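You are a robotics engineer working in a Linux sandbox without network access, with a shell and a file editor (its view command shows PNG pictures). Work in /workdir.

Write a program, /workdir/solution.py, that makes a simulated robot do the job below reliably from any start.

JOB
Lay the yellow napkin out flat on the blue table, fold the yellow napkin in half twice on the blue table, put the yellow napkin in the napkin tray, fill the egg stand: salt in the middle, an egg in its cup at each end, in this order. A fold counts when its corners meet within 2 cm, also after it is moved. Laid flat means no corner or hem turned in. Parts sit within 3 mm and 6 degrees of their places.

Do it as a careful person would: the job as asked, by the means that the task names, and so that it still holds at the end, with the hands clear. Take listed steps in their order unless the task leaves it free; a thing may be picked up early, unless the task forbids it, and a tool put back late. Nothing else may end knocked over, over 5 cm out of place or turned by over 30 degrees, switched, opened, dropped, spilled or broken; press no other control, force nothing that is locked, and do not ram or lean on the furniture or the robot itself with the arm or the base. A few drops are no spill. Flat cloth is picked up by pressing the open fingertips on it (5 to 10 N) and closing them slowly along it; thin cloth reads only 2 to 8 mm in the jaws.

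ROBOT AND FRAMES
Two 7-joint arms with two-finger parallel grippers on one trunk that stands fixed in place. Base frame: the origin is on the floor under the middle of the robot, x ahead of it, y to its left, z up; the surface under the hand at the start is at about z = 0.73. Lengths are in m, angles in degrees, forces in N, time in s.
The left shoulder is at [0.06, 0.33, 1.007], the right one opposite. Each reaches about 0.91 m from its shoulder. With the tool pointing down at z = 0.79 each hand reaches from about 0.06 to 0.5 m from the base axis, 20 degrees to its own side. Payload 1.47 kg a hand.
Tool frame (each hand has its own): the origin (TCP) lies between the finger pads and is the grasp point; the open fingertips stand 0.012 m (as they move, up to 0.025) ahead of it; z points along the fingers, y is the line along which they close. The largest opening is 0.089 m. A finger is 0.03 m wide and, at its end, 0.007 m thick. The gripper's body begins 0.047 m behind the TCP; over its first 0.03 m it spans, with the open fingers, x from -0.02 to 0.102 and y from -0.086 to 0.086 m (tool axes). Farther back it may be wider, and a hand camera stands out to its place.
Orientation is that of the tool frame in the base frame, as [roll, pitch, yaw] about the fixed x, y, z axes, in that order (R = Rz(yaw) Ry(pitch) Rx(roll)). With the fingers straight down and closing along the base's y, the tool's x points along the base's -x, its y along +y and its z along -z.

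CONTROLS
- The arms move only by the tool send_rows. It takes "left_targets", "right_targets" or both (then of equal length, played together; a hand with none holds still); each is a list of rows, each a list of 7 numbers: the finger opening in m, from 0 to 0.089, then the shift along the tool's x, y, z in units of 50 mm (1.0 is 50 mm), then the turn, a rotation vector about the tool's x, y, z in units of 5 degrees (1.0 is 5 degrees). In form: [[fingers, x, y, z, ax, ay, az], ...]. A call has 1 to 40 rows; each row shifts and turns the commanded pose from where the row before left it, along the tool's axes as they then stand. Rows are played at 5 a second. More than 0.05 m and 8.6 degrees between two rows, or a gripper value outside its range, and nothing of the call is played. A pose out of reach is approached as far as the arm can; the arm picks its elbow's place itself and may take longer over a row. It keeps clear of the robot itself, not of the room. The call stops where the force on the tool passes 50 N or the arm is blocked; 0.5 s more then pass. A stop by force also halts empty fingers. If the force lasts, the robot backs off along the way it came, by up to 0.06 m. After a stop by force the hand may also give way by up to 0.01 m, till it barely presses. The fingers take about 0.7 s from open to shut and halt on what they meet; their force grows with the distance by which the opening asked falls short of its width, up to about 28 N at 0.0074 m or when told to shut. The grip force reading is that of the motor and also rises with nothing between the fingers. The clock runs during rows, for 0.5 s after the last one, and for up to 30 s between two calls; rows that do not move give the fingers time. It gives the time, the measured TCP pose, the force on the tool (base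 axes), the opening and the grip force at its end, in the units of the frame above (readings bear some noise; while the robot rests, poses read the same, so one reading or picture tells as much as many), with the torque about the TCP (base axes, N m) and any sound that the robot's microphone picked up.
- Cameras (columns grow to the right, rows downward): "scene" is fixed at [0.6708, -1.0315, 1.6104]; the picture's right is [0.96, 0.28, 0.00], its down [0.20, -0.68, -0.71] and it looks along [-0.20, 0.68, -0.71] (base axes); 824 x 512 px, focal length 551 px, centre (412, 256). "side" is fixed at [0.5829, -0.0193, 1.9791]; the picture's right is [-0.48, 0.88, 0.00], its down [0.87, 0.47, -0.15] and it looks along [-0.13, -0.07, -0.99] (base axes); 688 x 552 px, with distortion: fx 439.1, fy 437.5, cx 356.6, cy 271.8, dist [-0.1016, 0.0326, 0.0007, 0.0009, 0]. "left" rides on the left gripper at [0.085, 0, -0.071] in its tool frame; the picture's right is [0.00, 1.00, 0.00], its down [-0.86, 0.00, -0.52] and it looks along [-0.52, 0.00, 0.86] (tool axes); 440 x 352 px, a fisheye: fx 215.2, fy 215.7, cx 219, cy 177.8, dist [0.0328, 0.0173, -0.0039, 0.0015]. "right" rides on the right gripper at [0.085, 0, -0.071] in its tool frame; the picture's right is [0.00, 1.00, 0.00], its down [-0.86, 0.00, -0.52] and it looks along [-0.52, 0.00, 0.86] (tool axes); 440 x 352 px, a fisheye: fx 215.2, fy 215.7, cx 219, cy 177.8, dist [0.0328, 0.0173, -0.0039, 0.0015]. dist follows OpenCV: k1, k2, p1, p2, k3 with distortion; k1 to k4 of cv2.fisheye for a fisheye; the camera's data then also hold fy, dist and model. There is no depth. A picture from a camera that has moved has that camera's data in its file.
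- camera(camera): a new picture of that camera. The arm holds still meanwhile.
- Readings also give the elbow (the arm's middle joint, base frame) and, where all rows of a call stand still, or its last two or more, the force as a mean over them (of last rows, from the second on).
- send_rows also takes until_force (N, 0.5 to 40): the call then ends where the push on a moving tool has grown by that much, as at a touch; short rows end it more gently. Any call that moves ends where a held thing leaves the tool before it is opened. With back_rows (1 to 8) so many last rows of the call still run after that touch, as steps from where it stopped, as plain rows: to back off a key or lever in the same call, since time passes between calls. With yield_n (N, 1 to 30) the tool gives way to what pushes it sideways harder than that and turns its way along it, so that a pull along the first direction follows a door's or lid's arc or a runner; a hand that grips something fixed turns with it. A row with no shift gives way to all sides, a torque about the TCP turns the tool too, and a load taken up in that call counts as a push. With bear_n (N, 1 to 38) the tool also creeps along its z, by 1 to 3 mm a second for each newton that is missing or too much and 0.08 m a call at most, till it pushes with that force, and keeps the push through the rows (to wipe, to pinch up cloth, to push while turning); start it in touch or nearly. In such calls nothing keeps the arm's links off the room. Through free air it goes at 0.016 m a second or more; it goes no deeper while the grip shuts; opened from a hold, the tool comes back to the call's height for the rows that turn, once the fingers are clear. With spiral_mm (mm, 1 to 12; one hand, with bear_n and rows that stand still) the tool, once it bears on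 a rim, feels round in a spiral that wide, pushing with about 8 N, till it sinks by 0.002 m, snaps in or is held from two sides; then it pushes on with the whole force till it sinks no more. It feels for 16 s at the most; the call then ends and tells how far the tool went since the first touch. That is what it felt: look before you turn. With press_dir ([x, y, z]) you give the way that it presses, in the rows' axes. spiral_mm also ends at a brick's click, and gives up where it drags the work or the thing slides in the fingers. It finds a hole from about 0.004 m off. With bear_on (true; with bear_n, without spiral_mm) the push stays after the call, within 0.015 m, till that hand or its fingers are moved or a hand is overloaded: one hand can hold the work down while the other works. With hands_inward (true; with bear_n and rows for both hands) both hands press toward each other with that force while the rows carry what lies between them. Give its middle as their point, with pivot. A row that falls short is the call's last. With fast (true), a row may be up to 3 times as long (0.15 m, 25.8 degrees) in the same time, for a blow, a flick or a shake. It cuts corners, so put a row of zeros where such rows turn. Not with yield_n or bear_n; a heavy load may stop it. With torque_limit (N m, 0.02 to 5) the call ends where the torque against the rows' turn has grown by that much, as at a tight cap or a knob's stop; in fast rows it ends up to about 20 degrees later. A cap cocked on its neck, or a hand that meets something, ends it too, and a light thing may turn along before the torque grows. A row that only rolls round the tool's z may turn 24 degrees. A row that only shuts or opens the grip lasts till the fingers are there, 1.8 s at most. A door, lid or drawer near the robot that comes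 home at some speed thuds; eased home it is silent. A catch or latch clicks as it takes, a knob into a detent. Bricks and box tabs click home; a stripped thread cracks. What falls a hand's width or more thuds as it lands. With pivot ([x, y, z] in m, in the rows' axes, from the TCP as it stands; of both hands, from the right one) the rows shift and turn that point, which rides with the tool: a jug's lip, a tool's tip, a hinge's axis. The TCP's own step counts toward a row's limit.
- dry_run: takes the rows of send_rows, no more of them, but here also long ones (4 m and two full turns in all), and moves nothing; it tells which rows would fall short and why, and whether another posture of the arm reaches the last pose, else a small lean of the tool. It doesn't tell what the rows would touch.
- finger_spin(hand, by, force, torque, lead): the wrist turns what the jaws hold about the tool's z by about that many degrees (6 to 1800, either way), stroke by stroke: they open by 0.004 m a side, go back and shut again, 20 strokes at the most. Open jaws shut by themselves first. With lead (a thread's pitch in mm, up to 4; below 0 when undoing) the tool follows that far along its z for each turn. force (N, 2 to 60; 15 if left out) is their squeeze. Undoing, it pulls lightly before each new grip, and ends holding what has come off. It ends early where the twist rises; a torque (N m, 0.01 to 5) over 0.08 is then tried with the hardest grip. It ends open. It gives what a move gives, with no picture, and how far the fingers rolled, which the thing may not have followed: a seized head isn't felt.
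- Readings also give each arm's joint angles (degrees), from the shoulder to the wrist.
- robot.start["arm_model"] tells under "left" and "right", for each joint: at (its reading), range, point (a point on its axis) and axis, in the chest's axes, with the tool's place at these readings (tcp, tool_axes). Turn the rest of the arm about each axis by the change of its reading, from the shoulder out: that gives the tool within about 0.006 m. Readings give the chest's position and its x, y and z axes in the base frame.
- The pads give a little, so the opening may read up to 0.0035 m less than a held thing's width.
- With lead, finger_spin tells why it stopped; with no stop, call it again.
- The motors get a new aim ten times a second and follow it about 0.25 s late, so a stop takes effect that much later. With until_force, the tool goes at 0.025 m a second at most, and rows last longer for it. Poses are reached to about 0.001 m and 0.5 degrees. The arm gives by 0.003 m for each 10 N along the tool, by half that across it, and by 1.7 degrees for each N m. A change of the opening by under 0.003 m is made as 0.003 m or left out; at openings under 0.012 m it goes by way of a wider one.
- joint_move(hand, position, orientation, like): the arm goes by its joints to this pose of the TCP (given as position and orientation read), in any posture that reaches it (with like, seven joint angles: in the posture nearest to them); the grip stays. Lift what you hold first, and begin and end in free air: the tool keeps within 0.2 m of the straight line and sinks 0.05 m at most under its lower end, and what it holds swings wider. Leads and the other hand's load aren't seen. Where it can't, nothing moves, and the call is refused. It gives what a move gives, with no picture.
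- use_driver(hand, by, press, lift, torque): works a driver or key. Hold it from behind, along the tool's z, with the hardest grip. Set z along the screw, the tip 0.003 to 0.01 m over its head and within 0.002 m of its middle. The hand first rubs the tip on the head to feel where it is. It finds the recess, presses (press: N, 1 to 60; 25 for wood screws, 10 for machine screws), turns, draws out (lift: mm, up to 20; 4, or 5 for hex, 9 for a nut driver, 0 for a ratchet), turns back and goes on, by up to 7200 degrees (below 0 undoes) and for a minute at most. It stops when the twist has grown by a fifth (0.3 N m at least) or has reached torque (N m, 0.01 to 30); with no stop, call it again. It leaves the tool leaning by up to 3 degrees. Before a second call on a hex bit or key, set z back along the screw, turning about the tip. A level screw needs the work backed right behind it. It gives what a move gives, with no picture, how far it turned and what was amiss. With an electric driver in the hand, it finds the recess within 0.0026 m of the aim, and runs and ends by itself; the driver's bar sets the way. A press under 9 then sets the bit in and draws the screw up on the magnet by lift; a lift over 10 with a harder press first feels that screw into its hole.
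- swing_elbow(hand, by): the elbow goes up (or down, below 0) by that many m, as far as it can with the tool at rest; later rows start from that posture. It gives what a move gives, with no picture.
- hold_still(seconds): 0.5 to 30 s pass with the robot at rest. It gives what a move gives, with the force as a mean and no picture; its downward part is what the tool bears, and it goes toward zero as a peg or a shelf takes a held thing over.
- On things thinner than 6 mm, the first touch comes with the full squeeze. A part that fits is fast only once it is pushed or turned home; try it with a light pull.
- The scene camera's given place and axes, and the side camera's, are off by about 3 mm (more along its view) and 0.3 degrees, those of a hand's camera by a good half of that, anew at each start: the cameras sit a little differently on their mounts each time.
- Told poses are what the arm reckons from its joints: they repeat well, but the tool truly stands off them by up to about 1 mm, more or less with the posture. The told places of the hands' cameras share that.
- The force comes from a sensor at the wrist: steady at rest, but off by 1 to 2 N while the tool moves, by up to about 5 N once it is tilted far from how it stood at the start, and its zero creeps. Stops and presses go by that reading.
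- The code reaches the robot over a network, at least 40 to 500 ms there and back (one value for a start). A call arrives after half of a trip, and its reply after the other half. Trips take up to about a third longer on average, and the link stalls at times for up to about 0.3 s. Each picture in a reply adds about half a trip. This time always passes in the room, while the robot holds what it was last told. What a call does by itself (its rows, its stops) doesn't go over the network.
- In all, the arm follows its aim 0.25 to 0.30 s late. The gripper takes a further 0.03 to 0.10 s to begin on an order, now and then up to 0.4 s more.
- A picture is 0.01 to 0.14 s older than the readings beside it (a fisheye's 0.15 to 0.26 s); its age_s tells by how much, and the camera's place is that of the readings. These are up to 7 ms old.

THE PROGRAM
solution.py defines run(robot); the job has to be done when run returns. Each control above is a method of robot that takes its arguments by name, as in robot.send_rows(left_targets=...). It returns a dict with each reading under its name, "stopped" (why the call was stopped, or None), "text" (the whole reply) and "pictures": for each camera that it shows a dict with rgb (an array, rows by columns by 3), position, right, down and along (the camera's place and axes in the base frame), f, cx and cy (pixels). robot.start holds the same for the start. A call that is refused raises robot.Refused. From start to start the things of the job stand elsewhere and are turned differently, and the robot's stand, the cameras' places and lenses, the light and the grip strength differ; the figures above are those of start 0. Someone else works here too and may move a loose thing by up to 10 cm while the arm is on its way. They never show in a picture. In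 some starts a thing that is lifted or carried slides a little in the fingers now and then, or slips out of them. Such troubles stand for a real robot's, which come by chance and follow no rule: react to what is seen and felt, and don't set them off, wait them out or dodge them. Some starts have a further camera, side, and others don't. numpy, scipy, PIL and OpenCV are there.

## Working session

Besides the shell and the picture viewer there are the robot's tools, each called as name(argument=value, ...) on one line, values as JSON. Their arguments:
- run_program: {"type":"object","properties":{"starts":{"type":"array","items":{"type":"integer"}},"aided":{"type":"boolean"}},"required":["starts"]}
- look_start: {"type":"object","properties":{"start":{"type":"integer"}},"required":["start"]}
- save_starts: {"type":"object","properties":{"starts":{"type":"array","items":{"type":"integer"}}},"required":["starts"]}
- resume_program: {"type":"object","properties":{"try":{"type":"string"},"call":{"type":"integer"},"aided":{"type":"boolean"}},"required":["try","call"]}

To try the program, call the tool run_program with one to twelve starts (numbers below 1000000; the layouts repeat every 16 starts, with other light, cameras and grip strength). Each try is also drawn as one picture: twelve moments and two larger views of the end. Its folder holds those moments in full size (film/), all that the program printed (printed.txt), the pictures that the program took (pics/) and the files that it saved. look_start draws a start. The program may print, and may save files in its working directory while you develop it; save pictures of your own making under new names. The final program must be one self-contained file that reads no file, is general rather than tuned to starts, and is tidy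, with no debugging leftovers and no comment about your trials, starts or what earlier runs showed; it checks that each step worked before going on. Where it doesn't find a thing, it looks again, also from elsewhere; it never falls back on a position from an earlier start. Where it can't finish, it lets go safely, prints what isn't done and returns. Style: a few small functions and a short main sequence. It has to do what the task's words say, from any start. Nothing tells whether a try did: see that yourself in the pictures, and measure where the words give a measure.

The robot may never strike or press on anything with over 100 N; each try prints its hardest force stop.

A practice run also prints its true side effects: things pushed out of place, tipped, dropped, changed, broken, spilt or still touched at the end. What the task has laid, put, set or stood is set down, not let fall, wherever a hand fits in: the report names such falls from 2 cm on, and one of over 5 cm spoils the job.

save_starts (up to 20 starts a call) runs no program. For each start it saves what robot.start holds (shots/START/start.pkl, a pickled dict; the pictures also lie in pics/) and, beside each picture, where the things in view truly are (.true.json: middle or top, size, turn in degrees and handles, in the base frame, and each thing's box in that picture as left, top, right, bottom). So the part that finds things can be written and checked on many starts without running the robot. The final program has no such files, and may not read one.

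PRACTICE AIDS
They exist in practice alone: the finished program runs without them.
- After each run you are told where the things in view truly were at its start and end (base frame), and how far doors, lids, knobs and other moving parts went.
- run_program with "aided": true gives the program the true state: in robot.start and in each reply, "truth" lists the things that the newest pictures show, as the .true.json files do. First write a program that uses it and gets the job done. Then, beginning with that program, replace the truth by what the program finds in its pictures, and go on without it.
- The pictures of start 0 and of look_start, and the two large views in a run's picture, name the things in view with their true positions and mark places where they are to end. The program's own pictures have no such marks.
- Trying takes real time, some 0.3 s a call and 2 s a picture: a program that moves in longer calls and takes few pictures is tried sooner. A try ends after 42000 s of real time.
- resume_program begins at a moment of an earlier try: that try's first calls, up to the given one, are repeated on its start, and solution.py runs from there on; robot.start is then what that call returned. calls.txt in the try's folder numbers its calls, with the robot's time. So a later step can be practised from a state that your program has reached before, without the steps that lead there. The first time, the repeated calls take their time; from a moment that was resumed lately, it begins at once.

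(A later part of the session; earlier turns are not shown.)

run_program(starts=[0,1,3,4,5,6,9,11,14,17,21,23], aided=true)

```text
start 0: the program ran to its end; ended at 244 s after 106 calls; force stops 0; side effects: none; picture: runs/010_start0/film.png
truly, at the start (base frame, m): yellow napkin middle [0.49, -0.239, 0.754], its own corners [[0.557, -0.243, 0.731], [0.499, -0.328, 0.733], [0.45, -0.306, 0.731], [0.51, -0.154, 0.731]], 19% lying open; blue table top [0.551, -0.215, 0.73], turned -90.0 degrees; tray top [0.43, -0.536, 0.736], turned -84.0 degrees; egg cup middle [0.474, 0.206, 0.753], turned -118.0 degrees; boiled egg middle [0.346, 0.148, 0.762], turned -98.0 degrees; egg cup middle [0.442, -0.053, 0.753], turned 177.0 degrees; boiled egg middle [0.454, 0.088, 0.758], turned -89.0 degrees; salt shaker middle [0.361, -0.059, 0.76], turned 162.0 degrees; pulp egg holder middle [0.341, 0.111, 0.74], turned -98.0 degrees; egg stand middle [0.565, 0.12, 0.74], turned -90.0 degrees; napkin tray middle [0.43, -0.536, 0.744], turned -84.0 degrees
truly, at the end (base frame, m): yellow napkin middle [0.49, -0.239, 0.754], its own corners [[0.557, -0.243, 0.731], [0.499, -0.328, 0.733], [0.45, -0.306, 0.731], [0.51, -0.154, 0.731]], 19% lying open; blue table top [0.551, -0.215, 0.73], turned -90.0 degrees; tray top [0.43, -0.536, 0.736], turned -84.0 degrees; egg cup middle [0.565, 0.183, 0.764], turned -177.0 degrees; boiled egg middle [0.565, 0.184, 0.793], turned -142.0 degrees; egg cup middle [0.564, 0.056, 0.764], turned 131.0 degrees; boiled egg middle [0.564, 0.055, 0.793], turned -131.0 degrees; salt shaker middle [0.565, 0.12, 0.771], turned 117.0 degrees; egg stand middle [0.565, 0.12, 0.74], turned -90.0 degrees; pulp egg holder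 middle [0.341, 0.111, 0.74], turned -98.0 degrees; napkin tray middle [0.43, -0.536, 0.744], turned -84.0 degrees; radio tuning knob middle [0.599, 0.531, 0.956], turned to 0.0 degrees (shut 0.0, open 270.0); coaster drawer middle [0.46, 0.575, 0.775], slid to 0.0 (shut 0.0, open 0.328); radio volume knob middle [0.599, 0.578, 0.956], turned to 0.0 degrees (shut 0.0, open 270.0)
truly, parts that move: radio tuning knob turns from 0 (shut) to 270 (open) degrees: 0 at the start, 0 to 0 on the way, 0 at the end; radio volume knob turns from 0 (shut) to 270 (open) degrees: 0 at the start, 0 to 0 on the way, 0 at the end; terrace window handle turns from 0 (shut) to 90 (open) degrees: 0 at the start, 0 to 0 on the way, 0 at the end; coaster drawer slides from 0 (shut) to 328 (open) mm: 0 at the start, 0 to 0 on the way, 0 at the end

start 1: the program ran to its end; ended at 284 s after 141 calls; force stops 0; side effects: none; picture: runs/010_start1/film.png
truly, at the start (base frame, m): yellow napkin middle [0.66, -0.182, 0.751], its own corners [[0.703, -0.204, 0.731], [0.646, -0.265, 0.731], [0.611, -0.209, 0.768], [0.715, -0.07, 0.731]], 21% lying open; blue table top [0.651, -0.165, 0.73], turned -90.0 degrees; tray top [0.56, -0.497, 0.736], turned -75.0 degrees; egg cup middle [0.543, 0.257, 0.753], turned 40.0 degrees; boiled egg middle [0.379, 0.292, 0.75], turned -137.0 degrees; egg cup middle [0.585, 0.114, 0.753], turned -8.0 degrees; boiled egg middle [0.453, 0.145, 0.762], turned -89.0 degrees; salt shaker middle [0.634, 0.031, 0.76], turned 63.0 degrees; pulp egg holder middle [0.453, 0.182, 0.74], turned -89.0 degrees; egg stand middle [0.665, 0.17, 0.74], turned -90.0 degrees
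truly, at the end (base frame, m): yellow napkin middle [0.66, -0.182, 0.751], its own corners [[0.703, -0.204, 0.731], [0.646, -0.265, 0.731], [0.611, -0.209, 0.768], [0.715, -0.07, 0.731]], 21% lying open; blue table top [0.651, -0.165, 0.73], turned -90.0 degrees; tray top [0.56, -0.497, 0.736], turned -75.0 degrees; egg cup middle [0.666, 0.235, 0.764], turned -7.0 degrees; boiled egg middle [0.666, 0.236, 0.793], turned 98.0 degrees; egg cup middle [0.665, 0.105, 0.764], turned -85.0 degrees; boiled egg middle [0.666, 0.106, 0.793], turned -134.0 degrees; salt shaker middle [0.666, 0.17, 0.771], turned 8.0 degrees; egg stand middle [0.665, 0.17, 0.74], turned -90.0 degrees; pulp egg holder middle [0.453, 0.182, 0.74], turned -89.0 degrees; radio tuning knob middle [0.699, 0.581, 0.956], turned to 0.0 degrees (shut 0.0, open 270.0); napkin tray middle [0.56, -0.497, 0.744], turned -75.0 degrees; coaster drawer middle [0.56, 0.625, 0.775], slid to 0.0 (shut 0.0, open 0.328); radio volume knob middle [0.699, 0.628, 0.956], turned to 0.0 degrees (shut 0.0, open 270.0)
truly, parts that move: terrace window handle turns from 0 (shut) to 90 (open) degrees: 0 at the start, 0 to 0 on the way, 0 at the end; radio tuning knob turns from 0 (shut) to 270 (open) degrees: 0 at the start, 0 to 0 on the way, 0 at the end; radio volume knob turns from 0 (shut) to 270 (open) degrees: 0 at the start, 0 to 0 on the way, 0 at the end; coaster drawer slides from 0 (shut) to 328 (open) mm: 0 at the start, 0 to 0 on the way, 0 at the end

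start 3: the program ran to its end; ended at 257 s after 136 calls; force stops 0; side effects: none; picture: runs/010_start3/film.png
truly, at the start (base frame, m): yellow napkin middle [0.527, -0.235, 0.749], its own corners [[0.6, -0.24, 0.731], [0.586, -0.324, 0.734], [0.511, -0.295, 0.731], [0.529, -0.136, 0.731]], 23% lying open; blue table top [0.601, -0.215, 0.73], turned -90.0 degrees; tray top [0.605, -0.518, 0.736], turned -95.0 degrees; egg cup middle [0.522, 0.104, 0.753], turned -3.0 degrees; boiled egg middle [0.345, 0.152, 0.758], turned 54.0 degrees; egg cup middle [0.594, -0.033, 0.753], turned 9.0 degrees; boiled egg middle [0.422, -0.063, 0.758], turned -116.0 degrees; salt shaker middle [0.435, 0.258, 0.76], turned 151.0 degrees; pulp egg holder middle [0.4, 0.12, 0.74], turned -90.0 degrees; egg stand middle [0.615, 0.12, 0.74], turned -90.0 degrees
truly, at the end (base frame, m): yellow napkin middle [0.527, -0.235, 0.749], its own corners [[0.6, -0.24, 0.731], [0.586, -0.324, 0.734], [0.511, -0.295, 0.731], [0.529, -0.136, 0.731]], 23% lying open; blue table top [0.601, -0.215, 0.73], turned -90.0 degrees; tray top [0.605, -0.518, 0.736], turned -95.0 degrees; egg cup middle [0.616, 0.056, 0.764], turned -50.0 degrees; boiled egg middle [0.345, 0.152, 0.758], turned 54.0 degrees; egg cup middle [0.616, 0.184, 0.764], turned -20.0 degrees; boiled egg middle [0.617, 0.057, 0.793], turned -164.0 degrees; salt shaker middle [0.615, 0.119, 0.771], turned 151.0 degrees; pulp egg holder middle [0.401, 0.119, 0.74], turned -89.0 degrees; egg stand middle [0.615, 0.12, 0.74], turned -90.0 degrees; napkin tray middle [0.605, -0.518, 0.744], turned -95.0 degrees
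truly, parts that move: radio tuning knob turns from 0 (shut) to 270 (open) degrees: 0 at the start, 0 to 0 on the way, 0 at the end; terrace window handle turns from 0 (shut) to 90 (open) degrees: 0 at the start, 0 to 0 on the way, 0 at the end; radio volume knob turns from 0 (shut) to 270 (open) degrees: 0 at the start, 0 to 0 on the way, 0 at the end; coaster drawer slides from 0 (shut) to 328 (open) mm: 0 at the start, 0 to 0 on the way, 0 at the end

start 4: the program ran to its end; ended at 226 s after 110 calls; force stops 0; side effects: none; picture: runs/010_start4/film.png
truly, at the start (base frame, m): yellow napkin middle [0.632, -0.195, 0.751], its own corners [[0.671, -0.238, 0.731], [0.616, -0.306, 0.732], [0.579, -0.185, 0.731], [0.68, -0.11, 0.731]], 18% lying open; blue table top [0.701, -0.165, 0.73], turned -90.0 degrees; tray top [0.714, -0.423, 0.736], turned -76.0 degrees; egg cup middle [0.56, 0.301, 0.753], turned -84.0 degrees; boiled egg middle [0.482, 0.296, 0.758], turned -25.0 degrees; egg cup middle [0.555, 0.047, 0.753], turned -51.0 degrees; boiled egg middle [0.476, -0.036, 0.758], turned 89.0 degrees; salt shaker middle [0.631, 0.272, 0.76], turned -178.0 degrees; pulp egg holder middle [0.5, 0.17, 0.74], turned -90.0 degrees
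truly, at the end (base frame, m): yellow napkin middle [0.632, -0.195, 0.751], its own corners [[0.671, -0.238, 0.731], [0.616, -0.306, 0.732], [0.579, -0.185, 0.731], [0.68, -0.11, 0.731]], 18% lying open; blue table top [0.701, -0.165, 0.73], turned -90.0 degrees; tray top [0.714, -0.423, 0.736], turned -76.0 degrees; egg cup middle [0.716, 0.234, 0.764], turned -85.0 degrees; boiled egg middle [0.716, 0.234, 0.793], turned -24.0 degrees; egg cup middle [0.715, 0.105, 0.764], turned -92.0 degrees; boiled egg middle [0.714, 0.106, 0.793], turned 45.0 degrees; salt shaker middle [0.715, 0.169, 0.771], turned 153.0 degrees; egg stand middle [0.715, 0.17, 0.74], turned -90.0 degrees; pulp egg holder middle [0.5, 0.17, 0.74], turned -90.0 degrees; radio tuning knob middle [0.749, 0.581, 0.956], turned to 0.0 degrees (shut 0.0, open 270.0); coaster drawer middle [0.61, 0.625, 0.775], slid to 0.0 (shut 0.0, open 0.328); radio volume knob middle [0.749, 0.628, 0.956], turned to 0.0 degrees (shut 0.0, open 270.0)
truly, parts that move: terrace window handle turns from 0 (shut) to 90 (open) degrees: 0 at the start, 0 to 0 on the way, 0 at the end; radio tuning knob turns from 0 (shut) to 270 (open) degrees: 0 at the start, 0 to 0 on the way, 0 at the end; radio volume knob turns from 0 (shut) to 270 (open) degrees: 0 at the start, 0 to 0 on the way, 0 at the end; coaster drawer slides from 0 (shut) to 328 (open) mm: 0 at the start, 0 to 0 on the way, 0 at the end

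start 5: the program ran to its end; ended at 232 s after 116 calls; force stops 0; side effects: none; picture: runs/010_start5/film.png
truly, at the start (base frame, m): yellow napkin middle [0.441, -0.096, 0.751], its own corners [[0.516, -0.093, 0.731], [0.486, -0.186, 0.731], [0.426, -0.164, 0.731], [0.433, 0.031, 0.731]], 21% lying open; blue table top [0.551, -0.115, 0.73], turned -90.0 degrees; tray top [0.452, -0.367, 0.736], turned -117.0 degrees; egg cup middle [0.428, 0.334, 0.753], turned -98.0 degrees; boiled egg middle [0.327, 0.326, 0.758], turned 25.0 degrees; egg cup middle [0.352, 0.102, 0.753], turned 173.0 degrees; boiled egg middle [0.328, 0.242, 0.75], turned -71.0 degrees; salt shaker middle [0.49, 0.053, 0.76], turned 147.0 degrees; pulp egg holder middle [0.419, 0.221, 0.74], turned -97.0 degrees; egg stand middle [0.565, 0.22, 0.74], turned -90.0 degrees; napkin tray middle [0.452, -0.367, 0.744], turned -117.0 degrees
truly, at the end (base frame, m): yellow napkin middle [0.441, -0.096, 0.751], its own corners [[0.516, -0.093, 0.731], [0.486, -0.186, 0.731], [0.426, -0.164, 0.731], [0.433, 0.031, 0.731]], 21% lying open; blue table top [0.551, -0.115, 0.73], turned -90.0 degrees; tray top [0.452, -0.367, 0.736], turned -117.0 degrees; egg cup middle [0.566, 0.283, 0.764], turned -97.0 degrees; boiled egg middle [0.566, 0.284, 0.793], turned 12.0 degrees; egg cup middle [0.565, 0.156, 0.764], turned 128.0 degrees; boiled egg middle [0.567, 0.156, 0.793], turned 55.0 degrees; salt shaker middle [0.566, 0.22, 0.771], turned 102.0 degrees; pulp egg holder middle [0.419, 0.221, 0.74], turned -97.0 degrees; egg stand middle [0.565, 0.22, 0.74], turned -90.0 degrees; napkin tray middle [0.452, -0.367, 0.744], turned -117.0 degrees; radio tuning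 knob middle [0.599, 0.631, 0.956], turned to 0.0 degrees (shut 0.0, open 270.0); coaster drawer middle [0.46, 0.675, 0.775], slid to 0.0 (shut 0.0, open 0.328); radio volume knob middle [0.599, 0.678, 0.956], turned to 0.0 degrees (shut 0.0, open 270.0)
truly, parts that move: terrace window handle turns from 0 (shut) to 90 (open) degrees: 0 at the start, 0 to 0 on the way, 0 at the end; radio tuning knob turns from 0 (shut) to 270 (open) degrees: 0 at the start, 0 to 0 on the way, 0 at the end; radio volume knob turns from 0 (shut) to 270 (open) degrees: 0 at the start, 0 to 0 on the way, 0 at the end; coaster drawer slides from 0 (shut) to 328 (open) mm: 0 at the start, 0 to 0 on the way, 0 at the end

start 6: the program ran to its end; ended at 248 s after 118 calls; force stops 0; side effects: none; picture: runs/010_start6/film.png
truly, at the start (base frame, m): yellow napkin middle [0.556, -0.181, 0.75], its own corners [[0.624, -0.173, 0.731], [0.601, -0.263, 0.732], [0.532, -0.254, 0.731], [0.546, -0.066, 0.731]], 20% lying open; blue table top [0.651, -0.165, 0.73], turned -90.0 degrees; tray top [0.561, -0.405, 0.736], turned -103.0 degrees; egg cup middle [0.574, 0.233, 0.753], turned 139.0 degrees; boiled egg middle [0.41, 0.282, 0.758], turned 96.0 degrees; egg cup middle [0.478, -0.049, 0.753], turned -149.0 degrees; boiled egg middle [0.414, 0.047, 0.758], turned 69.0 degrees; salt shaker middle [0.477, 0.06, 0.76], turned 47.0 degrees; pulp egg holder middle [0.45, 0.17, 0.74], turned -90.0 degrees; egg stand middle [0.665, 0.17, 0.74], turned -90.0 degrees; napkin tray middle [0.561, -0.405, 0.744], turned -103.0 degrees
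truly, at the end (base frame, m): yellow napkin middle [0.556, -0.181, 0.75], its own corners [[0.624, -0.173, 0.731], [0.601, -0.263, 0.732], [0.532, -0.254, 0.731], [0.546, -0.066, 0.731]], 20% lying open; blue table top [0.651, -0.165, 0.73], turned -90.0 degrees; tray top [0.561, -0.405, 0.736], turned -103.0 degrees; egg cup middle [0.665, 0.106, 0.764], turned 79.0 degrees; boiled egg middle [0.665, 0.235, 0.793], turned 94.0 degrees; egg cup middle [0.665, 0.234, 0.764], turned 165.0 degrees; boiled egg middle [0.666, 0.107, 0.793], turned -55.0 degrees; salt shaker middle [0.665, 0.169, 0.771], turned 18.0 degrees; egg stand middle [0.665, 0.17, 0.74], turned -90.0 degrees; pulp egg holder middle [0.45, 0.17, 0.74], turned -90.0 degrees; napkin tray middle [0.561, -0.405, 0.744], turned -103.0 degrees; radio tuning knob middle [0.699, 0.581, 0.956], turned to 0.0 degrees (shut 0.0, open 270.0); coaster drawer middle [0.56, 0.625, 0.775], slid to 0.0 (shut 0.0, open 0.328); radio volume knob middle [0.699, 0.628, 0.956], turned to 0.0 degrees (shut 0.0, open 270.0)
truly, parts that move: terrace window handle turns from 0 (shut) to 90 (open) degrees: 0 at the start, 0 to 0 on the way, 0 at the end; radio tuning knob turns from 0 (shut) to 270 (open) degrees: 0 at the start, 0 to 0 on the way, 0 at the end; radio volume knob turns from 0 (shut) to 270 (open) degrees: 0 at the start, 0 to 0 on the way, 0 at the end; coaster drawer slides from 0 (shut) to 328 (open) mm: 0 at the start, 0 to 0 on the way, 0 at the end

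start 9: the program ran to its end; ended at 188 s after 96 calls; force stops 0; side effects: none; picture: runs/010_start9/film.png
truly, at the start (base frame, m): yellow napkin middle [0.486, -0.138, 0.75], its own corners [[0.554, -0.137, 0.731], [0.532, -0.216, 0.733], [0.44, -0.202, 0.731], [0.505, -0.026, 0.731]], 22% lying open; blue table top [0.601, -0.115, 0.73], turned -90.0 degrees; tray top [0.574, -0.366, 0.736], turned -89.0 degrees; egg cup middle [0.488, 0.297, 0.753], turned 72.0 degrees; boiled egg middle [0.393, 0.354, 0.758], turned -148.0 degrees; egg cup middle [0.494, 0.21, 0.753], turned -99.0 degrees; boiled egg middle [0.383, 0.188, 0.762], turned -90.0 degrees; salt shaker middle [0.476, 0.026, 0.76], turned 126.0 degrees; pulp egg holder middle [0.383, 0.225, 0.74], turned -90.0 degrees; egg stand middle [0.615, 0.22, 0.74], turned -90.0 degrees; napkin tray middle [0.574, -0.366, 0.744], turned -89.0 degrees; radio tuning knob middle [0.649, 0.631, 0.956], turned to 0.0 degrees (shut 0.0, open 270.0)
truly, at the end (base frame, m): yellow napkin middle [0.486, -0.138, 0.75], its own corners [[0.554, -0.137, 0.731], [0.532, -0.216, 0.733], [0.44, -0.202, 0.731], [0.505, -0.026, 0.731]], 22% lying open; blue table top [0.601, -0.115, 0.73], turned -90.0 degrees; tray top [0.574, -0.366, 0.736], turned -89.0 degrees; egg cup middle [0.616, 0.284, 0.764], turned 26.0 degrees; boiled egg middle [0.616, 0.285, 0.793], turned -150.0 degrees; egg cup middle [0.615, 0.156, 0.764], turned -144.0 degrees; boiled egg middle [0.616, 0.156, 0.793], turned -134.0 degrees; salt shaker middle [0.614, 0.22, 0.771], turned 80.0 degrees; egg stand middle [0.615, 0.22, 0.74], turned -90.0 degrees; pulp egg holder middle [0.383, 0.225, 0.74], turned -90.0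 degrees; radio tuning knob middle [0.649, 0.631, 0.956], turned to 0.0 degrees (shut 0.0, open 270.0); napkin tray middle [0.574, -0.366, 0.744], turned -89.0 degrees; coaster drawer middle [0.51, 0.675, 0.775], slid to 0.0 (shut 0.0, open 0.328); radio volume knob middle [0.649, 0.678, 0.956], turned to 0.0 degrees (shut 0.0, open 270.0)
truly, parts that move: radio tuning knob turns from 0 (shut) to 270 (open) degrees: 0 at the start, 0 to 0 on the way, 0 at the end; radio volume knob turns from 0 (shut) to 270 (open) degrees: 0 at the start, 0 to 0 on the way, 0 at the end; coaster drawer slides from 0 (shut) to 328 (open) mm: 0 at the start, 0 to 0 on the way, 0 at the end

start 11: the program ran to its end; ended at 232 s after 106 calls; force stops 0; side effects: none; picture: runs/010_start11/film.png
truly, at the start (base frame, m): yellow napkin middle [0.586, -0.098, 0.75], its own corners [[0.643, -0.094, 0.731], [0.609, -0.175, 0.731], [0.544, -0.145, 0.731], [0.567, 0.007, 0.731]], 20% lying open; blue table top [0.651, -0.065, 0.73], turned -90.0 degrees; tray top [0.579, -0.403, 0.736], turned -88.0 degrees; egg cup middle [0.463, 0.395, 0.753], turned 86.0 degrees; boiled egg middle [0.392, 0.281, 0.758], turned 25.0 degrees; egg cup middle [0.656, 0.126, 0.753], turned -5.0 degrees; boiled egg middle [0.475, 0.134, 0.758], turned -78.0 degrees; salt shaker middle [0.571, 0.206, 0.76], turned -23.0 degrees; pulp egg holder middle [0.45, 0.27, 0.74], turned -90.0 degrees; napkin tray middle [0.579, -0.403, 0.744], turned -88.0 degrees; egg stand middle [0.665, 0.27, 0.74], turned -90.0 degrees
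truly, at the end (base frame, m): yellow napkin middle [0.586, -0.098, 0.75], its own corners [[0.643, -0.094, 0.731], [0.609, -0.175, 0.731], [0.544, -0.145, 0.731], [0.567, 0.007, 0.731]], 20% lying open; blue table top [0.651, -0.065, 0.73], turned -90.0 degrees; tray top [0.579, -0.403, 0.736], turned -88.0 degrees; egg cup middle [0.665, 0.334, 0.764], turned 86.0 degrees; boiled egg middle [0.666, 0.334, 0.793], turned -63.0 degrees; egg cup middle [0.666, 0.206, 0.764], turned -34.0 degrees; boiled egg middle [0.667, 0.207, 0.793], turned -126.0 degrees; salt shaker middle [0.666, 0.27, 0.771], turned -68.0 degrees; egg stand middle [0.665, 0.27, 0.74], turned -90.0 degrees; pulp egg holder middle [0.45, 0.27, 0.74], turned -90.0 degrees; radio tuning knob middle [0.699, 0.681, 0.956], turned to 0.0 degrees (shut 0.0, open 270.0); coaster drawer middle [0.56, 0.725, 0.775], slid to 0.0 (shut 0.0, open 0.328); napkin tray middle [0.579, -0.403, 0.744], turned -88.0 degrees
truly, parts that move: terrace window handle turns from 0 (shut) to 90 (open) degrees: 0 at the start, 0 to 0 on the way, 0 at the end; radio tuning knob turns from 0 (shut) to 270 (open) degrees: 0 at the start, 0 to 0 on the way, 0 at the end; radio volume knob turns from 0 (shut) to 270 (open) degrees: 0 at the start, 0 to 0 on the way, 0 at the end; coaster drawer slides from 0 (shut) to 328 (open) mm: 0 at the start, 0 to 0 on the way, 0 at the end

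start 14: the program ran to its end; ended at 270 s after 135 calls; force stops 1, the hardest at 50 N; side effects: none; picture: runs/010_start14/film.png
truly, at the start (base frame, m): yellow napkin middle [0.603, -0.031, 0.75], its own corners [[0.679, -0.026, 0.731], [0.649, -0.123, 0.732], [0.597, -0.094, 0.731], [0.6, 0.095, 0.736]], 23% lying open; blue table top [0.651, -0.065, 0.73], turned -90.0 degrees; tray top [0.648, -0.396, 0.736], turned -66.0 degrees; egg cup middle [0.545, 0.346, 0.753], turned 40.0 degrees; boiled egg middle [0.435, 0.302, 0.762], turned -79.0 degrees; egg cup middle [0.546, 0.266, 0.753], turned 180.0 degrees; boiled egg middle [0.449, 0.229, 0.762], turned -79.0 degrees; salt shaker middle [0.412, 0.096, 0.76], turned 104.0 degrees; pulp egg holder middle [0.442, 0.266, 0.74], turned -79.0 degrees; egg stand middle [0.665, 0.27, 0.74], turned -90.0 degrees; napkin tray middle [0.648, -0.396, 0.744], turned -66.0 degrees
truly, at the end (base frame, m): yellow napkin middle [0.603, -0.031, 0.75], its own corners [[0.679, -0.026, 0.731], [0.649, -0.123, 0.732], [0.597, -0.094, 0.731], [0.6, 0.095, 0.736]], 23% lying open; blue table top [0.651, -0.065, 0.73], turned -90.0 degrees; tray top [0.648, -0.396, 0.736], turned -66.0 degrees; egg cup middle [0.664, 0.333, 0.764], turned -5.0 degrees; boiled egg middle [0.435, 0.302, 0.762], turned -79.0 degrees; egg cup middle [0.686, 0.217, 0.773], turned -166.0 degrees; boiled egg middle [0.45, 0.229, 0.762], turned -117.0 degrees; salt shaker middle [0.665, 0.269, 0.771], turned 60.0 degrees; pulp egg holder middle [0.442, 0.265, 0.74], turned -79.0 degrees; egg stand middle [0.665, 0.27, 0.74], turned -90.0 degrees; napkin tray middle [0.648, -0.396, 0.744], turned -66.0 degrees
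truly, parts that move: terrace window handle turns from 0 (shut) to 90 (open) degrees: 0 at the start, 0 to 0 on the way, 0 at the end; radio tuning knob turns from 0 (shut) to 270 (open) degrees: 0 at the start, 0 to 0 on the way, 0 at the end; radio volume knob turns from 0 (shut) to 270 (open) degrees: 0 at the start, 0 to 0 on the way, 0 at the end; coaster drawer slides from 0 (shut) to 328 (open) mm: 0 at the start, 0 to 0 on the way, 0 at the end

start 17: the program ran to its end; ended at 199 s after 104 calls; force stops 0; side effects: none; picture: runs/010_start17/film.png
truly, at the start (base frame, m): yellow napkin middle [0.66, -0.182, 0.751], its own corners [[0.703, -0.204, 0.731], [0.646, -0.265, 0.731], [0.611, -0.209, 0.768], [0.715, -0.07, 0.731]], 21% lying open; blue table top [0.651, -0.165, 0.73], turned -90.0 degrees; tray top [0.56, -0.497, 0.736], turned -75.0 degrees; egg cup middle [0.543, 0.257, 0.753], turned 40.0 degrees; boiled egg middle [0.379, 0.292, 0.75], turned -137.0 degrees; egg cup middle [0.585, 0.114, 0.753], turned -8.0 degrees; boiled egg middle [0.453, 0.145, 0.762], turned -89.0 degrees; salt shaker middle [0.634, 0.031, 0.76], turned 63.0 degrees; pulp egg holder middle [0.453, 0.182, 0.74], turned -89.0 degrees; egg stand middle [0.665, 0.17, 0.74], turned -90.0 degrees; napkin tray middle [0.56, -0.497, 0.744], turned -75.0 degrees; radio tuning knob middle [0.699, 0.581, 0.956], turned to 0.0 degrees (shut 0.0, open 270.0)
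truly, at the end (base frame, m): yellow napkin middle [0.66, -0.182, 0.751], its own corners [[0.703, -0.204, 0.731], [0.646, -0.265, 0.731], [0.611, -0.209, 0.768], [0.715, -0.07, 0.731]], 21% lying open; tray top [0.56, -0.497, 0.736], turned -75.0 degrees; egg cup middle [0.665, 0.234, 0.764], turned -7.0 degrees; boiled egg middle [0.663, 0.234, 0.792], turned 102.0 degrees; egg cup middle [0.666, 0.106, 0.764], turned -84.0 degrees; boiled egg middle [0.667, 0.106, 0.793], turned -134.0 degrees; salt shaker middle [0.665, 0.169, 0.771], turned 46.0 degrees; egg stand middle [0.665, 0.17, 0.74], turned -90.0 degrees; pulp egg holder middle [0.453, 0.182, 0.74], turned -89.0 degrees; radio tuning knob middle [0.699, 0.581, 0.956], turned to 0.0 degrees (shut 0.0, open 270.0); napkin tray middle [0.56, -0.497, 0.744], turned -75.0 degrees; coaster drawer middle [0.56, 0.625, 0.775], slid to 0.0 (shut 0.0, open 0.328); radio volume knob middle [0.699, 0.628, 0.956], turned to 0.0 degrees (shut 0.0, open 270.0)
truly, parts that move: radio tuning knob turns from 0 (shut) to 270 (open) degrees: 0 at the start, 0 to 0 on the way, 0 at the end; terrace window handle turns from 0 (shut) to 90 (open) degrees: 0 at the start, 0 to 0 on the way, 0 at the end; radio volume knob turns from 0 (shut) to 270 (open) degrees: 0 at the start, 0 to 0 on the way, 0 at the end; coaster drawer slides from 0 (shut) to 328 (open) mm: 0 at the start, 0 to 0 on the way, 0 at the end

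start 21: the program ran to its end; ended at 268 s after 145 calls; force stops 0; side effects: none; picture: runs/010_start21/film.png
truly, at the start (base frame, m): yellow napkin middle [0.441, -0.096, 0.751], its own corners [[0.516, -0.093, 0.731], [0.486, -0.186, 0.731], [0.426, -0.164, 0.731], [0.433, 0.031, 0.731]], 21% lying open; blue table top [0.551, -0.115, 0.73], turned -90.0 degrees; tray top [0.452, -0.367, 0.736], turned -117.0 degrees; egg cup middle [0.428, 0.334, 0.753], turned -98.0 degrees; boiled egg middle [0.327, 0.326, 0.758], turned 25.0 degrees; egg cup middle [0.352, 0.102, 0.753], turned 173.0 degrees; boiled egg middle [0.328, 0.242, 0.75], turned -71.0 degrees; salt shaker middle [0.49, 0.053, 0.76], turned 147.0 degrees; pulp egg holder middle [0.419, 0.221, 0.74], turned -97.0 degrees; egg stand middle [0.565, 0.22, 0.74], turned -90.0 degrees; napkin tray middle [0.452, -0.367, 0.744], turned -117.0 degrees
truly, at the end (base frame, m): yellow napkin middle [0.441, -0.096, 0.751], its own corners [[0.516, -0.093, 0.731], [0.486, -0.186, 0.731], [0.426, -0.164, 0.731], [0.433, 0.031, 0.731]], 21% lying open; blue table top [0.551, -0.115, 0.73], turned -90.0 degrees; tray top [0.452, -0.367, 0.736], turned -117.0 degrees; egg cup middle [0.566, 0.284, 0.764], turned -97.0 degrees; boiled egg middle [0.566, 0.283, 0.793], turned 12.0 degrees; egg cup middle [0.565, 0.156, 0.764], turned 126.0 degrees; boiled egg middle [0.565, 0.156, 0.793], turned 47.0 degrees; salt shaker middle [0.566, 0.219, 0.771], turned 104.0 degrees; pulp egg holder middle [0.419, 0.221, 0.74], turned -97.0 degrees; egg stand middle [0.565, 0.22, 0.74], turned -90.0 degrees; napkin tray middle [0.452, -0.367, 0.744], turned -117.0 degrees; radio tuning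 knob middle [0.599, 0.631, 0.956], turned to 0.0 degrees (shut 0.0, open 270.0); coaster drawer middle [0.46, 0.675, 0.775], slid to 0.0 (shut 0.0, open 0.328); radio volume knob middle [0.599, 0.678, 0.956], turned to 0.0 degrees (shut 0.0, open 270.0)
truly, parts that move: terrace window handle turns from 0 (shut) to 90 (open) degrees: 0 at the start, 0 to 0 on the way, 0 at the end; radio tuning knob turns from 0 (shut) to 270 (open) degrees: 0 at the start, 0 to 0 on the way, 0 at the end; radio volume knob turns from 0 (shut) to 270 (open) degrees: 0 at the start, 0 to 0 on the way, 0 at the end; coaster drawer slides from 0 (shut) to 328 (open) mm: 0 at the start, 0 to 0 on the way, 0 at the end

start 23: the program ran to its end; ended at 203 s after 106 calls; force stops 0; side effects: none; picture: runs/010_start23/film.png
truly, at the start (base frame, m): yellow napkin middle [0.61, -0.187, 0.752], its own corners [[0.663, -0.22, 0.731], [0.6, -0.284, 0.731], [0.578, -0.205, 0.731], [0.649, -0.074, 0.731]], 19% lying open; blue table top [0.651, -0.165, 0.73], turned -90.0 degrees; tray top [0.678, -0.481, 0.736], turned -117.0 degrees; egg cup middle [0.484, 0.292, 0.753], turned 33.0 degrees; boiled egg middle [0.376, 0.256, 0.758], turned -129.0 degrees; egg cup middle [0.562, 0.012, 0.753], turned -1.0 degrees; boiled egg middle [0.43, 0.025, 0.758], turned 55.0 degrees; salt shaker middle [0.579, 0.207, 0.76], turned 4.0 degrees; pulp egg holder middle [0.45, 0.17, 0.74], turned -90.0 degrees; napkin tray middle [0.678, -0.481, 0.744], turned -117.0 degrees; egg stand middle [0.665, 0.17, 0.74], turned -90.0 degrees
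truly, at the end (base frame, m): yellow napkin middle [0.61, -0.187, 0.752], its own corners [[0.663, -0.22, 0.731], [0.6, -0.284, 0.731], [0.578, -0.205, 0.731], [0.649, -0.074, 0.731]], 19% lying open; blue table top [0.651, -0.165, 0.73], turned -90.0 degrees; tray top [0.678, -0.481, 0.736], turned -117.0 degrees; egg cup middle [0.664, 0.233, 0.764], turned 33.0 degrees; boiled egg middle [0.664, 0.233, 0.793], turned -174.0 degrees; egg cup middle [0.666, 0.106, 0.764], turned 14.0 degrees; boiled egg middle [0.666, 0.105, 0.793], turned 12.0 degrees; salt shaker middle [0.664, 0.17, 0.771], turned -116.0 degrees; egg stand middle [0.665, 0.17, 0.74], turned -90.0 degrees; pulp egg holder middle [0.45, 0.171, 0.74], turned -90.0 degrees; radio tuning knob middle [0.699, 0.581, 0.956], turned to 0.0 degrees (shut 0.0, open 270.0); coaster drawer middle [0.56, 0.625, 0.775], slid to 0.0 (shut 0.0, open 0.328); radio volume knob middle [0.699, 0.628, 0.956], turned to 0.0 degrees (shut 0.0, open 270.0)
truly, parts that move: terrace window handle turns from 0 (shut) to 90 (open) degrees: 0 at the start, 0 to 0 on the way, 0 at the end; radio tuning knob turns from 0 (shut) to 270 (open) degrees: 0 at the start, 0 to 0 on the way, 0 at the end; radio volume knob turns from 0 (shut) to 270 (open) degrees: 0 at the start, 0 to 0 on the way, 0 at the end; coaster drawer slides from 0 (shut) to 328 (open) mm: 0 at the start, 0 to 0 on the way, 0 at the end
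```

```bash
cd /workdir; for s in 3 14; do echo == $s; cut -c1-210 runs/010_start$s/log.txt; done
```

```text
== 3
   9.6 rim salt 0 0.901 [0.5579, 3.7769]
  13.7 rim salt 0 0.862 [-1.9549, -4.5869]
  13.7 lens [2.2935, 0.9775, 0.0]
  16.9 seen 1 egg [0.4219, -0.0639] 0.730  0 0.988 err [-0.1, -0.9]
  20.1 still 0.882 [1.5282, -1.3293]
  24.4 picked egg 0.040 4.000 [0.0003, 0.0002, -0.0001]
  31.8 STOP stopped in row 12 (left hand): the force on the tool changed by as much as was asked
  31.8 lower egg [0.0, 0.0, 0.0] [1.0672, 0.818, -0.2005] 0.040
  42.6 seen 2 cup [0.594, -0.0341] 0.730  0 0.945 err [0.0, -1.1]
  46.4 still 0.810 [1.5965, -0.9928]
  51.0 picked cup 0.050 17.100 [0.0002, 0.0002, -0.0004]
  58.4 STOP stopped in row 5 (left hand): the force on the tool changed by as much as was asked
  58.4 lower cup [0.0, 0.0, 0.0] [0.8358, -0.3565, -0.1004] 0.050
  76.3 rim salt 0 0.886 [2.1485, 0.2911]
  79.2 seen 3 salt [0.4355, 0.258] 0.730  0 0.733 err [0.5, 0.0]
  84.0 still 0.500 [0.6069, -0.4068]
  88.9 picked salt 0.031 16.400 [0.0001, -0.0005, -0.0004]
  97.1 STOP stopped in row 10 (left hand): the force on the tool changed by as much as was asked
  97.1 lower salt [0.0, 0.0, 0.0] [-0.1549, -0.098, 0.4007] 0.031
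 102.0 sits salt 0.948 [-0.2167, -0.1256]
 102.0 SEAT salt 0 True shaker[0,-1]z0.741t0
 104.7 rim cup 1 0.912 [0.2685, 0.0913]
 107.3 seen 4 cup [0.5221, 0.1036] 0.730  0 0.938 err [0.1, -0.4]
 110.8 still 0.713 [0.2303, -0.8603]
 115.4 picked cup 0.051 16.800 [0.0007, 0.0002, -0.001]
 122.1 STOP stopped in row 10 (left hand): the force on the tool changed by as much as was asked
 122.1 lower cup [0.0, 0.0, 0.0] [-0.0464, 0.233, 0.8034] 0.051
 127.2 sits cup 0.981 [0.5708, -0.0014]
 127.2 SEAT cup 1 True cup[1,-64]z0.741t0 shaker[0,-1]z0.741t0
 129.9 rim cup 2 0.891 [-0.7048, -0.1669]
 132.9 seen 5 cup [0.5166, 0.1881] 0.730  0 0.930 err [0.6, -0.9]
 136.5 still 0.661 [0.9459, -1.2296]
 140.9 picked cup 0.050 16.900 [-0.0002, 0.0, 0.0009]
 147.3 STOP stopped in row 10 (left hand): the force on the tool changed by as much as was asked
 147.3 lower cup [0.0, 0.0, 0.0] [0.9574, 0.1583, 0.5996] 0.050
 152.5 sits cup 0.976 [0.881, 0.538]
 152.5 SEAT cup 2 True cup[1,-64]z0.741t0 cup[1,64]z0.741t0 shaker[0,-1]z0.741t0
 155.1 rim egg 1 0.982 [1.2011, 0.4301]
 158.3 seen 6 egg [0.4027, 0.0818] 0.734  0 0.739 err [-0.3, -0.2]
 161.7 still 0.882 [1.565, -1.0362]
 166.2 picked egg 0.040 3.100 [0.0003, 0.0002, -0.0001]
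 174.5 STOP stopped in row 14 (left hand): the force on the tool changed by as much as was asked
 174.5 lower egg [0.0, 0.0, 0.0] [0.1828, 0.0853, 4.4994] 0.040
 176.6 SEAT egg 1 False cup[1,-64]z0.741t0 cup[1,64]z0.741t0 egg[1,-64]z0.765t0 shaker[0,-1]z0.741t0
 183.1 rim egg 1 0.978 [0.4527, -0.5209]
 185.5 seen 7 egg [0.6162, 0.0548] 0.765  0 1.054 err [0.2, -0.2]
 189.2 still 0.807 [0.7413, -0.901]
 193.6 picked egg 0.052 27.500 [0.0, 0.0001, -0.0001]
 195.7 SEAT egg 1 False cup[1,-64]z0.741t0 cup[1,64]z0.741t0 egg[1,-64]z0.765t0 shaker[0,-1]z0.741t0
 202.4 rim egg 1 0.977 [0.0215, 0.1075]
 204.9 seen 8 egg [0.6161, 0.0547] 0.765  0 1.053 err [0.1, -1.3]
 208.7 still 0.826 [0.588, -0.6362]
 213.0 picked egg 0.052 28.300 [0.0006, -0.0003, 0.0003]
 215.1 SEAT egg 1 False cup[1,-64]z0.741t0 cup[1,64]z0.741t0 egg[2,-64]z0.765t0 shaker[0,-1]z0.741t0
 221.9 rim egg 1 0.975 [0.2422, 0.3111]
 224.4 seen 9 egg [0.6165, 0.0551] 0.765  0 1.055 err [-0.5, -0.9]
 228.0 still 0.805 [0.8432, -0.996]
 232.5 picked egg 0.052 27.800 [-0.0002, -0.0003, 0.0]
 234.8 SEAT egg 1 False cup[1,-64]z0.741t0 cup[1,64]z0.741t0 egg[2,-64]z0.765t0 shaker[0,-1]z0.741t0
 241.4 rim egg 1 0.978 [0.0746, 0.0946]
 243.9 seen 10 egg [0.6166, 0.0552] 0.765  0 1.054 err [-0.4, -0.8]
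 247.6 still 0.822 [0.477, -0.7221]
 251.9 picked egg 0.052 28.200 [0.0002, -0.0002, 0.0001]
 254.2 SEAT egg 1 False cup[1,-64]z0.741t0 cup[1,64]z0.741t0 egg[2,-63]z0.765t0 shaker[0,-1]z0.741t0
 256.5     fill_stand(arms, table)     ~~~~~~~~~~^^^^^^^^^^^^^   File "solution.py", line 810, in fill_stand     raise Failed(f'the {kind} is not in its place in the egg stand') <run_path>.Failed: the egg is no
== 14
  10.0 rim salt 0 0.824 [-3.402, 1.9442]
  14.2 rim salt 0 0.827 [-0.8949, -3.1811]
  14.2 lens [1.5906, 0.4474, 0.0]
  17.7 seen 1 salt [0.412, 0.0969] 0.730  0 0.721 err [-0.0, 0.9]
  21.1 still 0.611 [1.2839, -1.2831]
  26.1 picked salt 0.031 16.400 [-0.0004, 0.0003, 0.0004]
  34.7 STOP stopped in row 5 (left hand): the force on the tool changed by as much as was asked
  34.7 lower salt [0.0, 0.0, 0.0] [0.7304, -0.1512, -0.1] 0.031
  52.8 rim salt 0 0.839 [-2.8968, 0.242]
  56.1 seen 2 salt [0.41, 0.3881] 0.730  0 0.737 err [-1.0, 0.1]
  60.9 still 0.600 [-0.3654, -3.7977]
  66.0 picked salt 0.031 16.200 [0.0003, 0.0001, 0.0004]
  74.9 STOP stopped in row 9 (left hand): the force on the tool changed by as much as was asked
  74.9 lower salt [0.0, 0.0, 0.0] [0.1916, -0.2598, 0.4996] 0.031
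  80.0 sits salt 0.968 [-0.5393, -0.5126]
  80.0 SEAT salt 0 True shaker[-1,-1]z0.741t0
  82.6 rim cup 1 0.831 [-0.1046, 0.0604]
  85.5 seen 3 cup [0.5457, 0.2658] 0.730  0 0.815 err [-0.3, -0.2]
  90.7 still 0.698 [0.4068, 0.2707]
  95.5 picked cup 0.050 16.400 [0.0008, -0.0, -0.0002]
 102.5 STOP stopped in row 10 (left hand): the force on the tool changed by as much as was asked
 102.5 lower cup [0.0, 0.0, 0.0] [0.31, 0.6356, 0.703] 0.050
 107.6 sits cup 0.918 [-0.0151, 0.312]
 107.6 SEAT cup 1 True cup[0,-64]z0.741t0 shaker[-1,-1]z0.741t0
 110.4 rim cup 2 0.847 [0.0167, -0.3568]
 113.3 seen 4 cup [0.5441, 0.3459] 0.730  0 0.826 err [-0.9, -0.1]
 117.0 still 0.673 [2.0516, -1.3521]
 121.7 picked cup 0.052 21.900 [0.0004, 0.0004, -0.0002]
 128.5 STOP stopped in row 9 (left hand): the force on the tool changed by as much as was asked
 128.5 lower cup [0.0, 0.0, 0.0] [0.0727, -0.0693, 0.501] 0.052
 134.0 sits cup 0.906 [-0.2749, -0.1823]
 134.0 SEAT cup 2 True cup[-1,63]z0.741t0 cup[0,-64]z0.741t0 shaker[-1,-1]z0.741t0
 136.9 rim egg 1 0.931 [-0.2198, 0.6289]
 139.9 seen 5 egg [0.4478, 0.2293] 0.734  0 0.690 err [-1.2, 0.3]
 143.5 still 0.764 [0.0512, 0.4943]
 148.2 picked egg 0.039 2.800 [-0.0005, -0.0006, 0.0005]
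 154.3 SEAT egg 1 False cup[-1,63]z0.741t0 cup[0,-64]z0.741t0 egg[-1,-65]z0.765t0 shaker[-1,-1]z0.741t0
 161.1 rim egg 1 0.933 [-0.4304, -0.8037]
 163.7 seen 6 egg [0.6632, 0.2048] 0.765  0 1.028 err [-0.8, -0.2]
 167.6 still 0.797 [-0.1093, 0.7424]
 172.2 picked egg 0.050 27.700 [0.0002, 0.0004, 0.0002]
 174.3 SEAT egg 1 False cup[-1,63]z0.741t0 cup[-1,-65]z0.741t0 egg[-2,-66]z0.765t0 shaker[-1,-1]z0.741t0
 181.2 rim egg 1 0.941 [-1.0803, -0.7907]
 183.8 seen 7 egg [0.6622, 0.2042] 0.765  0 1.027 err [-0.8, 0.2]
 187.9 still 0.805 [-0.0116, 0.3208]
 192.4 STOP stopped in row 1 (left hand): the force on the tool passed its limit at 50 N (the readings are from after the stop)
 192.4 picked egg 0.042 18.800 [0.0015, 0.0008, 0.0034]
 196.8 SEAT egg 1 False cup[-1,64]z0.741t0 cup[0,-64]z0.741t0 egg[1,-64]z0.765t0 shaker[-1,0]z0.741t0
 203.5 rim egg 1 0.925 [2.5741, 0.6158]
 206.2 seen 8 egg [0.6652, 0.2048] 0.765  0 1.031 err [-0.8, -0.2]
 209.9 still 0.821 [-0.068, 0.7927]
 215.2 picked egg 0.042 18.400 [0.002, 0.0015, 0.004]
 216.2 STOP stopped in row 3 (left hand): the held thing left the tool
 219.8 STOP stopped in row 5 (left hand): the force on the tool changed by as much as was asked
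 219.8 lower egg [0.0, 0.0, 0.0] [0.92, 0.0649, 19.0] 0.040
 228.0 STOP stopped in row 11 (left hand): the force on the tool changed by as much as was asked
 228.0 lower egg [0.0, 0.0, 0.0] [0.3233, -0.9549, 2.1] 0.039
 230.3 SEAT egg 1 False cup[-1,63]z0.741t0 cup[11,-59]z0.74t25 shaker[0,-1]z0.741t0
 237.6 rim egg 1 0.911 [3.4314, 2.4163]
 240.8 seen 9 egg [0.4486, 0.2282] 0.734  0 0.698 err [-1.4, 0.2]
 244.4 still 0.754 [0.273, 0.7029]
 249.0 picked egg 0.040 4.500 [-0.0007, -0.0007, -0.0002]
 256.3 STOP stopped in row 6 (left hand): the force on the tool changed by as much as was asked
 256.3 lower egg [0.0, 0.0, 0.0] [0.5872, 0.812, 22.8] 0.040
 264.7 STOP stopped in row 12 (left hand): the force on the tool changed by as much as was asked
 264.7 lower egg [0.0, 0.0, 0.0] [-0.1638, 0.7305, -0.3] 0.040
 267.1 SEAT egg 1 False cup[-1,63]z0.741t0 cup[21,-53]z0.75t0 shaker[0,-1]z0.741t0
 269.7     fill_stand(arms, table)     ~~~~~~~~~~^^^^^^^^^^^^^   File "solution.py", line 810, in fill_stand     raise Failed(f'the {kind} is not in its place in the egg stand') <run_path>.Failed: the egg is no
```

```bash
cd /workdir && for s in 0 1 4 5 6 9 11 17 21 23; do echo == $s; grep SEAT runs/010_start$s/log.txt | tail -1; grep -c "SEAT.*False" runs/010_start$s/log.txt; grep -E "left the tool|SHORT|CANNOT" runs/010_start$s/log.txt; done; cat runs/010_start*/log.txt | grep "picked egg" | awk '{print $4,$5}' | sort | uniq -c | tr '\n' ';'; echo; cat runs/010_start*/log.txt | grep " still " | awk '{print $3}' | sort -n | head -8 | tr '\n' ' '; echo; cat runs/010_start*/log.txt | grep " sits " | awk '{print $3,$4}' | sort -k2 -n | head -8 | tr '\n' ' '; echo;  cat runs/010_start*/log.txt | grep " rim " | awk '{print $3,$5}' | sort -k2 -n | head -8 | tr '\n' ' '; echo; cat runs/010_start*/log.txt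 | grep " seen " | awk '{print $4,$(NF-3)}' | sort -k2 -n | head -8 | tr '\n' ' '; echo; grep -v STOP runs/010_start21/log.txt | cut -c1-170 | tail -42
```

```text
== 0
 242.8 SEAT egg 2 True cup[0,63]z0.741t0 egg[0,64]z0.765t0 cup[-1,-64]z0.741t0 egg[-1,-65]z0.765t0 shaker[0,0]z0.741t0
0
== 1
 283.3 SEAT egg 2 True cup[1,65]z0.741t0 egg[1,66]z0.764t3 cup[0,-65]z0.741t0 egg[1,-64]z0.765t0 shaker[1,0]z0.741t0
1
== 4
 225.7 SEAT egg 2 True cup[1,64]z0.741t0 egg[1,64]z0.765t0 cup[0,-65]z0.741t0 egg[-1,-64]z0.765t0 shaker[0,-1]z0.741t0
0
== 5
 231.9 SEAT egg 2 True cup[1,63]z0.741t0 egg[1,64]z0.765t0 cup[0,-64]z0.741t0 egg[2,-64]z0.765t0 shaker[1,0]z0.741t0
0
== 6
 247.1 SEAT egg 2 True cup[0,-64]z0.741t0 egg[0,65]z0.765t0 cup[0,64]z0.741t0 egg[1,-63]z0.765t0 shaker[0,-1]z0.741t0
0
== 9
 187.4 SEAT egg 2 True cup[1,64]z0.741t0 egg[1,65]z0.765t0 cup[0,-64]z0.741t0 egg[1,-64]z0.765t0 shaker[-1,0]z0.741t0
0
== 11
 231.6 SEAT egg 2 True cup[0,64]z0.741t0 egg[1,64]z0.765t0 cup[1,-64]z0.741t0 egg[2,-63]z0.765t0 shaker[1,0]z0.741t0
0
== 17
 199.2 SEAT egg 2 True cup[0,64]z0.741t0 egg[-2,64]z0.756t31 cup[1,-64]z0.741t0 egg[2,-64]z0.765t0 shaker[0,-1]z0.741t0
0
== 21
 268.2 SEAT egg 2 True cup[1,64]z0.741t0 egg[1,63]z0.765t0 cup[0,-64]z0.741t0 egg[0,-64]z0.765t0 shaker[1,-1]z0.741t0
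1
== 23
 203.3 SEAT egg 2 True cup[-1,63]z0.741t0 egg[-1,63]z0.765t0 cup[1,-64]z0.741t0 egg[1,-65]z0.765t0 shaker[-1,0]z0.741t0
0
      1 0.039 2.800;      1 0.039 5.200;      1 0.040 3.100;      1 0.040 4.000;      1 0.040 4.500;      1 0.040 4.700;      1 0.040 5.300;      1 0.040 5.900;      1 0.040 8.100;      1 0.041 3.900;      1 0.041 4.300;      1 0.041 5.400;      2 0.041 6.000;      1 0.041 6.300;      3 0.041 6.900;      1 0.041 7.200;      2 0.041 7.600;      1 0.041 7.900;      1 0.041 9.800;      1 0.042 10.100;      1 0.042 18.400;      1 0.042 18.800;      1 0.042 5.400;      1 0.042 6.000;      1 0.042 6.500;      1 0.042 6.800;      1 0.042 6.900;      1 0.042 7.300;      1 0.042 8.100;      1 0.042 8.300;      1 0.050 27.700;      1 0.052 27.500;      1 0.052 27.800;      1 0.052 28.200;      1 0.052 28.300;
0.000 0.382 0.463 0.500 0.505 0.510 0.512 0.513 
egg 0.684 cup 0.906 egg 0.914 cup 0.915 cup 0.918 cup 0.920 cup 0.929 cup 0.929 
cup 0.801 cup 0.806 salt 0.808 cup 0.813 cup 0.816 cup 0.819 cup 0.821 salt 0.824 
salt 0.580 egg 0.656 salt 0.672 salt 0.676 salt 0.676 egg 0.690 salt 0.690 egg 0.694 
 106.1 lower salt [-3.2, 0.0, 0.0] [0.2846, -0.7969, 18.5118] 0.030
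 111.0 lower salt [0.0, 0.0, 0.0] [0.3864, -0.0015, 10.3007] 0.030
 113.0 SEAT salt 0 False 
 119.6 rim salt 0 0.845 [0.336, -0.136]
 122.1 seen 4 salt [0.6671, 0.2843] 0.730  0 0.690 err [-0.9, 0.3]
 125.5 still 0.512 [2.9508, -3.6076]
 130.2 picked salt 0.031 21.300 [0.0, -0.0001, 0.0005]
 136.6 lower salt [0.0, 0.0, 0.0] [0.6876, -0.3493, 1.0] 0.031
 141.6 sits salt 0.953 [1.0097, -0.5336]
 141.6 SEAT salt 0 True shaker[1,-1]z0.741t0
 143.9 rim cup 1 0.855 [-0.2791, 0.0148]
 146.4 seen 5 cup [0.6664, 0.1873] 0.730  0 0.821 err [-0.6, 0.3]
 149.6 still 0.747 [0.3517, -0.7647]
 153.9 picked cup 0.050 21.500 [0.0002, 0.0006, -0.0001]
 160.3 lower cup [0.0, 0.0, 0.0] [0.0526, 0.3866, 0.8] 0.050
 165.1 sits cup 0.971 [-0.0181, 0.4532]
 165.1 SEAT cup 1 True cup[0,-64]z0.741t0 shaker[1,-1]z0.741t0
 167.6 rim cup 2 0.826 [0.5467, -0.9281]
 170.1 seen 6 cup [0.4272, 0.3337] 0.730  0 0.836 err [-0.8, -0.3]
 174.6 still 0.831 [-0.2003, -1.61]
 179.0 picked cup 0.052 21.900 [0.0002, 0.0006, 0.0]
 185.8 lower cup [0.0, 0.0, 0.0] [0.5351, 0.3693, 0.4] 0.051
 190.7 sits cup 0.962 [0.82, 0.733]
 190.7 SEAT cup 2 True cup[1,64]z0.741t0 cup[0,-64]z0.741t0 shaker[1,-1]z0.741t0
 193.2 rim egg 1 0.967 [-0.7484, 1.7288]
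 195.9 seen 7 egg [0.3304, 0.2428] 0.730 lying 196 0.916 err [2.4, 0.8]
 198.6 still 0.824 [2.1173, 0.8707]
 203.7 picked egg 0.042 6.500 [0.0005, 0.0001, 0.0002]
 212.5 lower egg [0.0, 0.0, 0.0] [0.1994, 0.0615, -0.0997] 0.042
 218.3 seen 8 egg [0.3261, 0.0676] 0.730 lying 0 0.916 err [-3.9, -0.4]
 221.3 still 0.639 [4.6318, 0.5908]
 226.4 picked egg 0.042 8.100 [-0.0, -0.0008, -0.0002]
 234.8 lower egg [0.0, 0.0, 0.0] [0.0416, 0.1963, 7.7472] 0.041
 240.0 sits egg 0.992 [0.3132, -0.1331]
 240.0 SEAT egg 1 True cup[1,64]z0.741t0 cup[0,-64]z0.741t0 egg[0,-64]z0.765t0 shaker[1,-1]z0.741t0
 242.4 rim egg 2 0.965 [1.5297, -1.008]
 245.1 seen 9 egg [0.3256, 0.326] 0.730  0 0.977 err [-1.4, 0.0]
 249.3 still 0.915 [0.7603, -1.168]
 253.9 picked egg 0.041 6.300 [0.0007, 0.0001, -0.0007]
 262.9 lower egg [0.0, 0.0, 0.0] [0.5934, -0.435, 3.4978] 0.041
 268.2 sits egg 0.990 [0.4964, 0.3359]
 268.2 SEAT egg 2 True cup[1,64]z0.741t0 egg[1,63]z0.765t0 cup[0,-64]z0.741t0 egg[0,-64]z0.765t0 shaker[1,-1]z0.741t0
```

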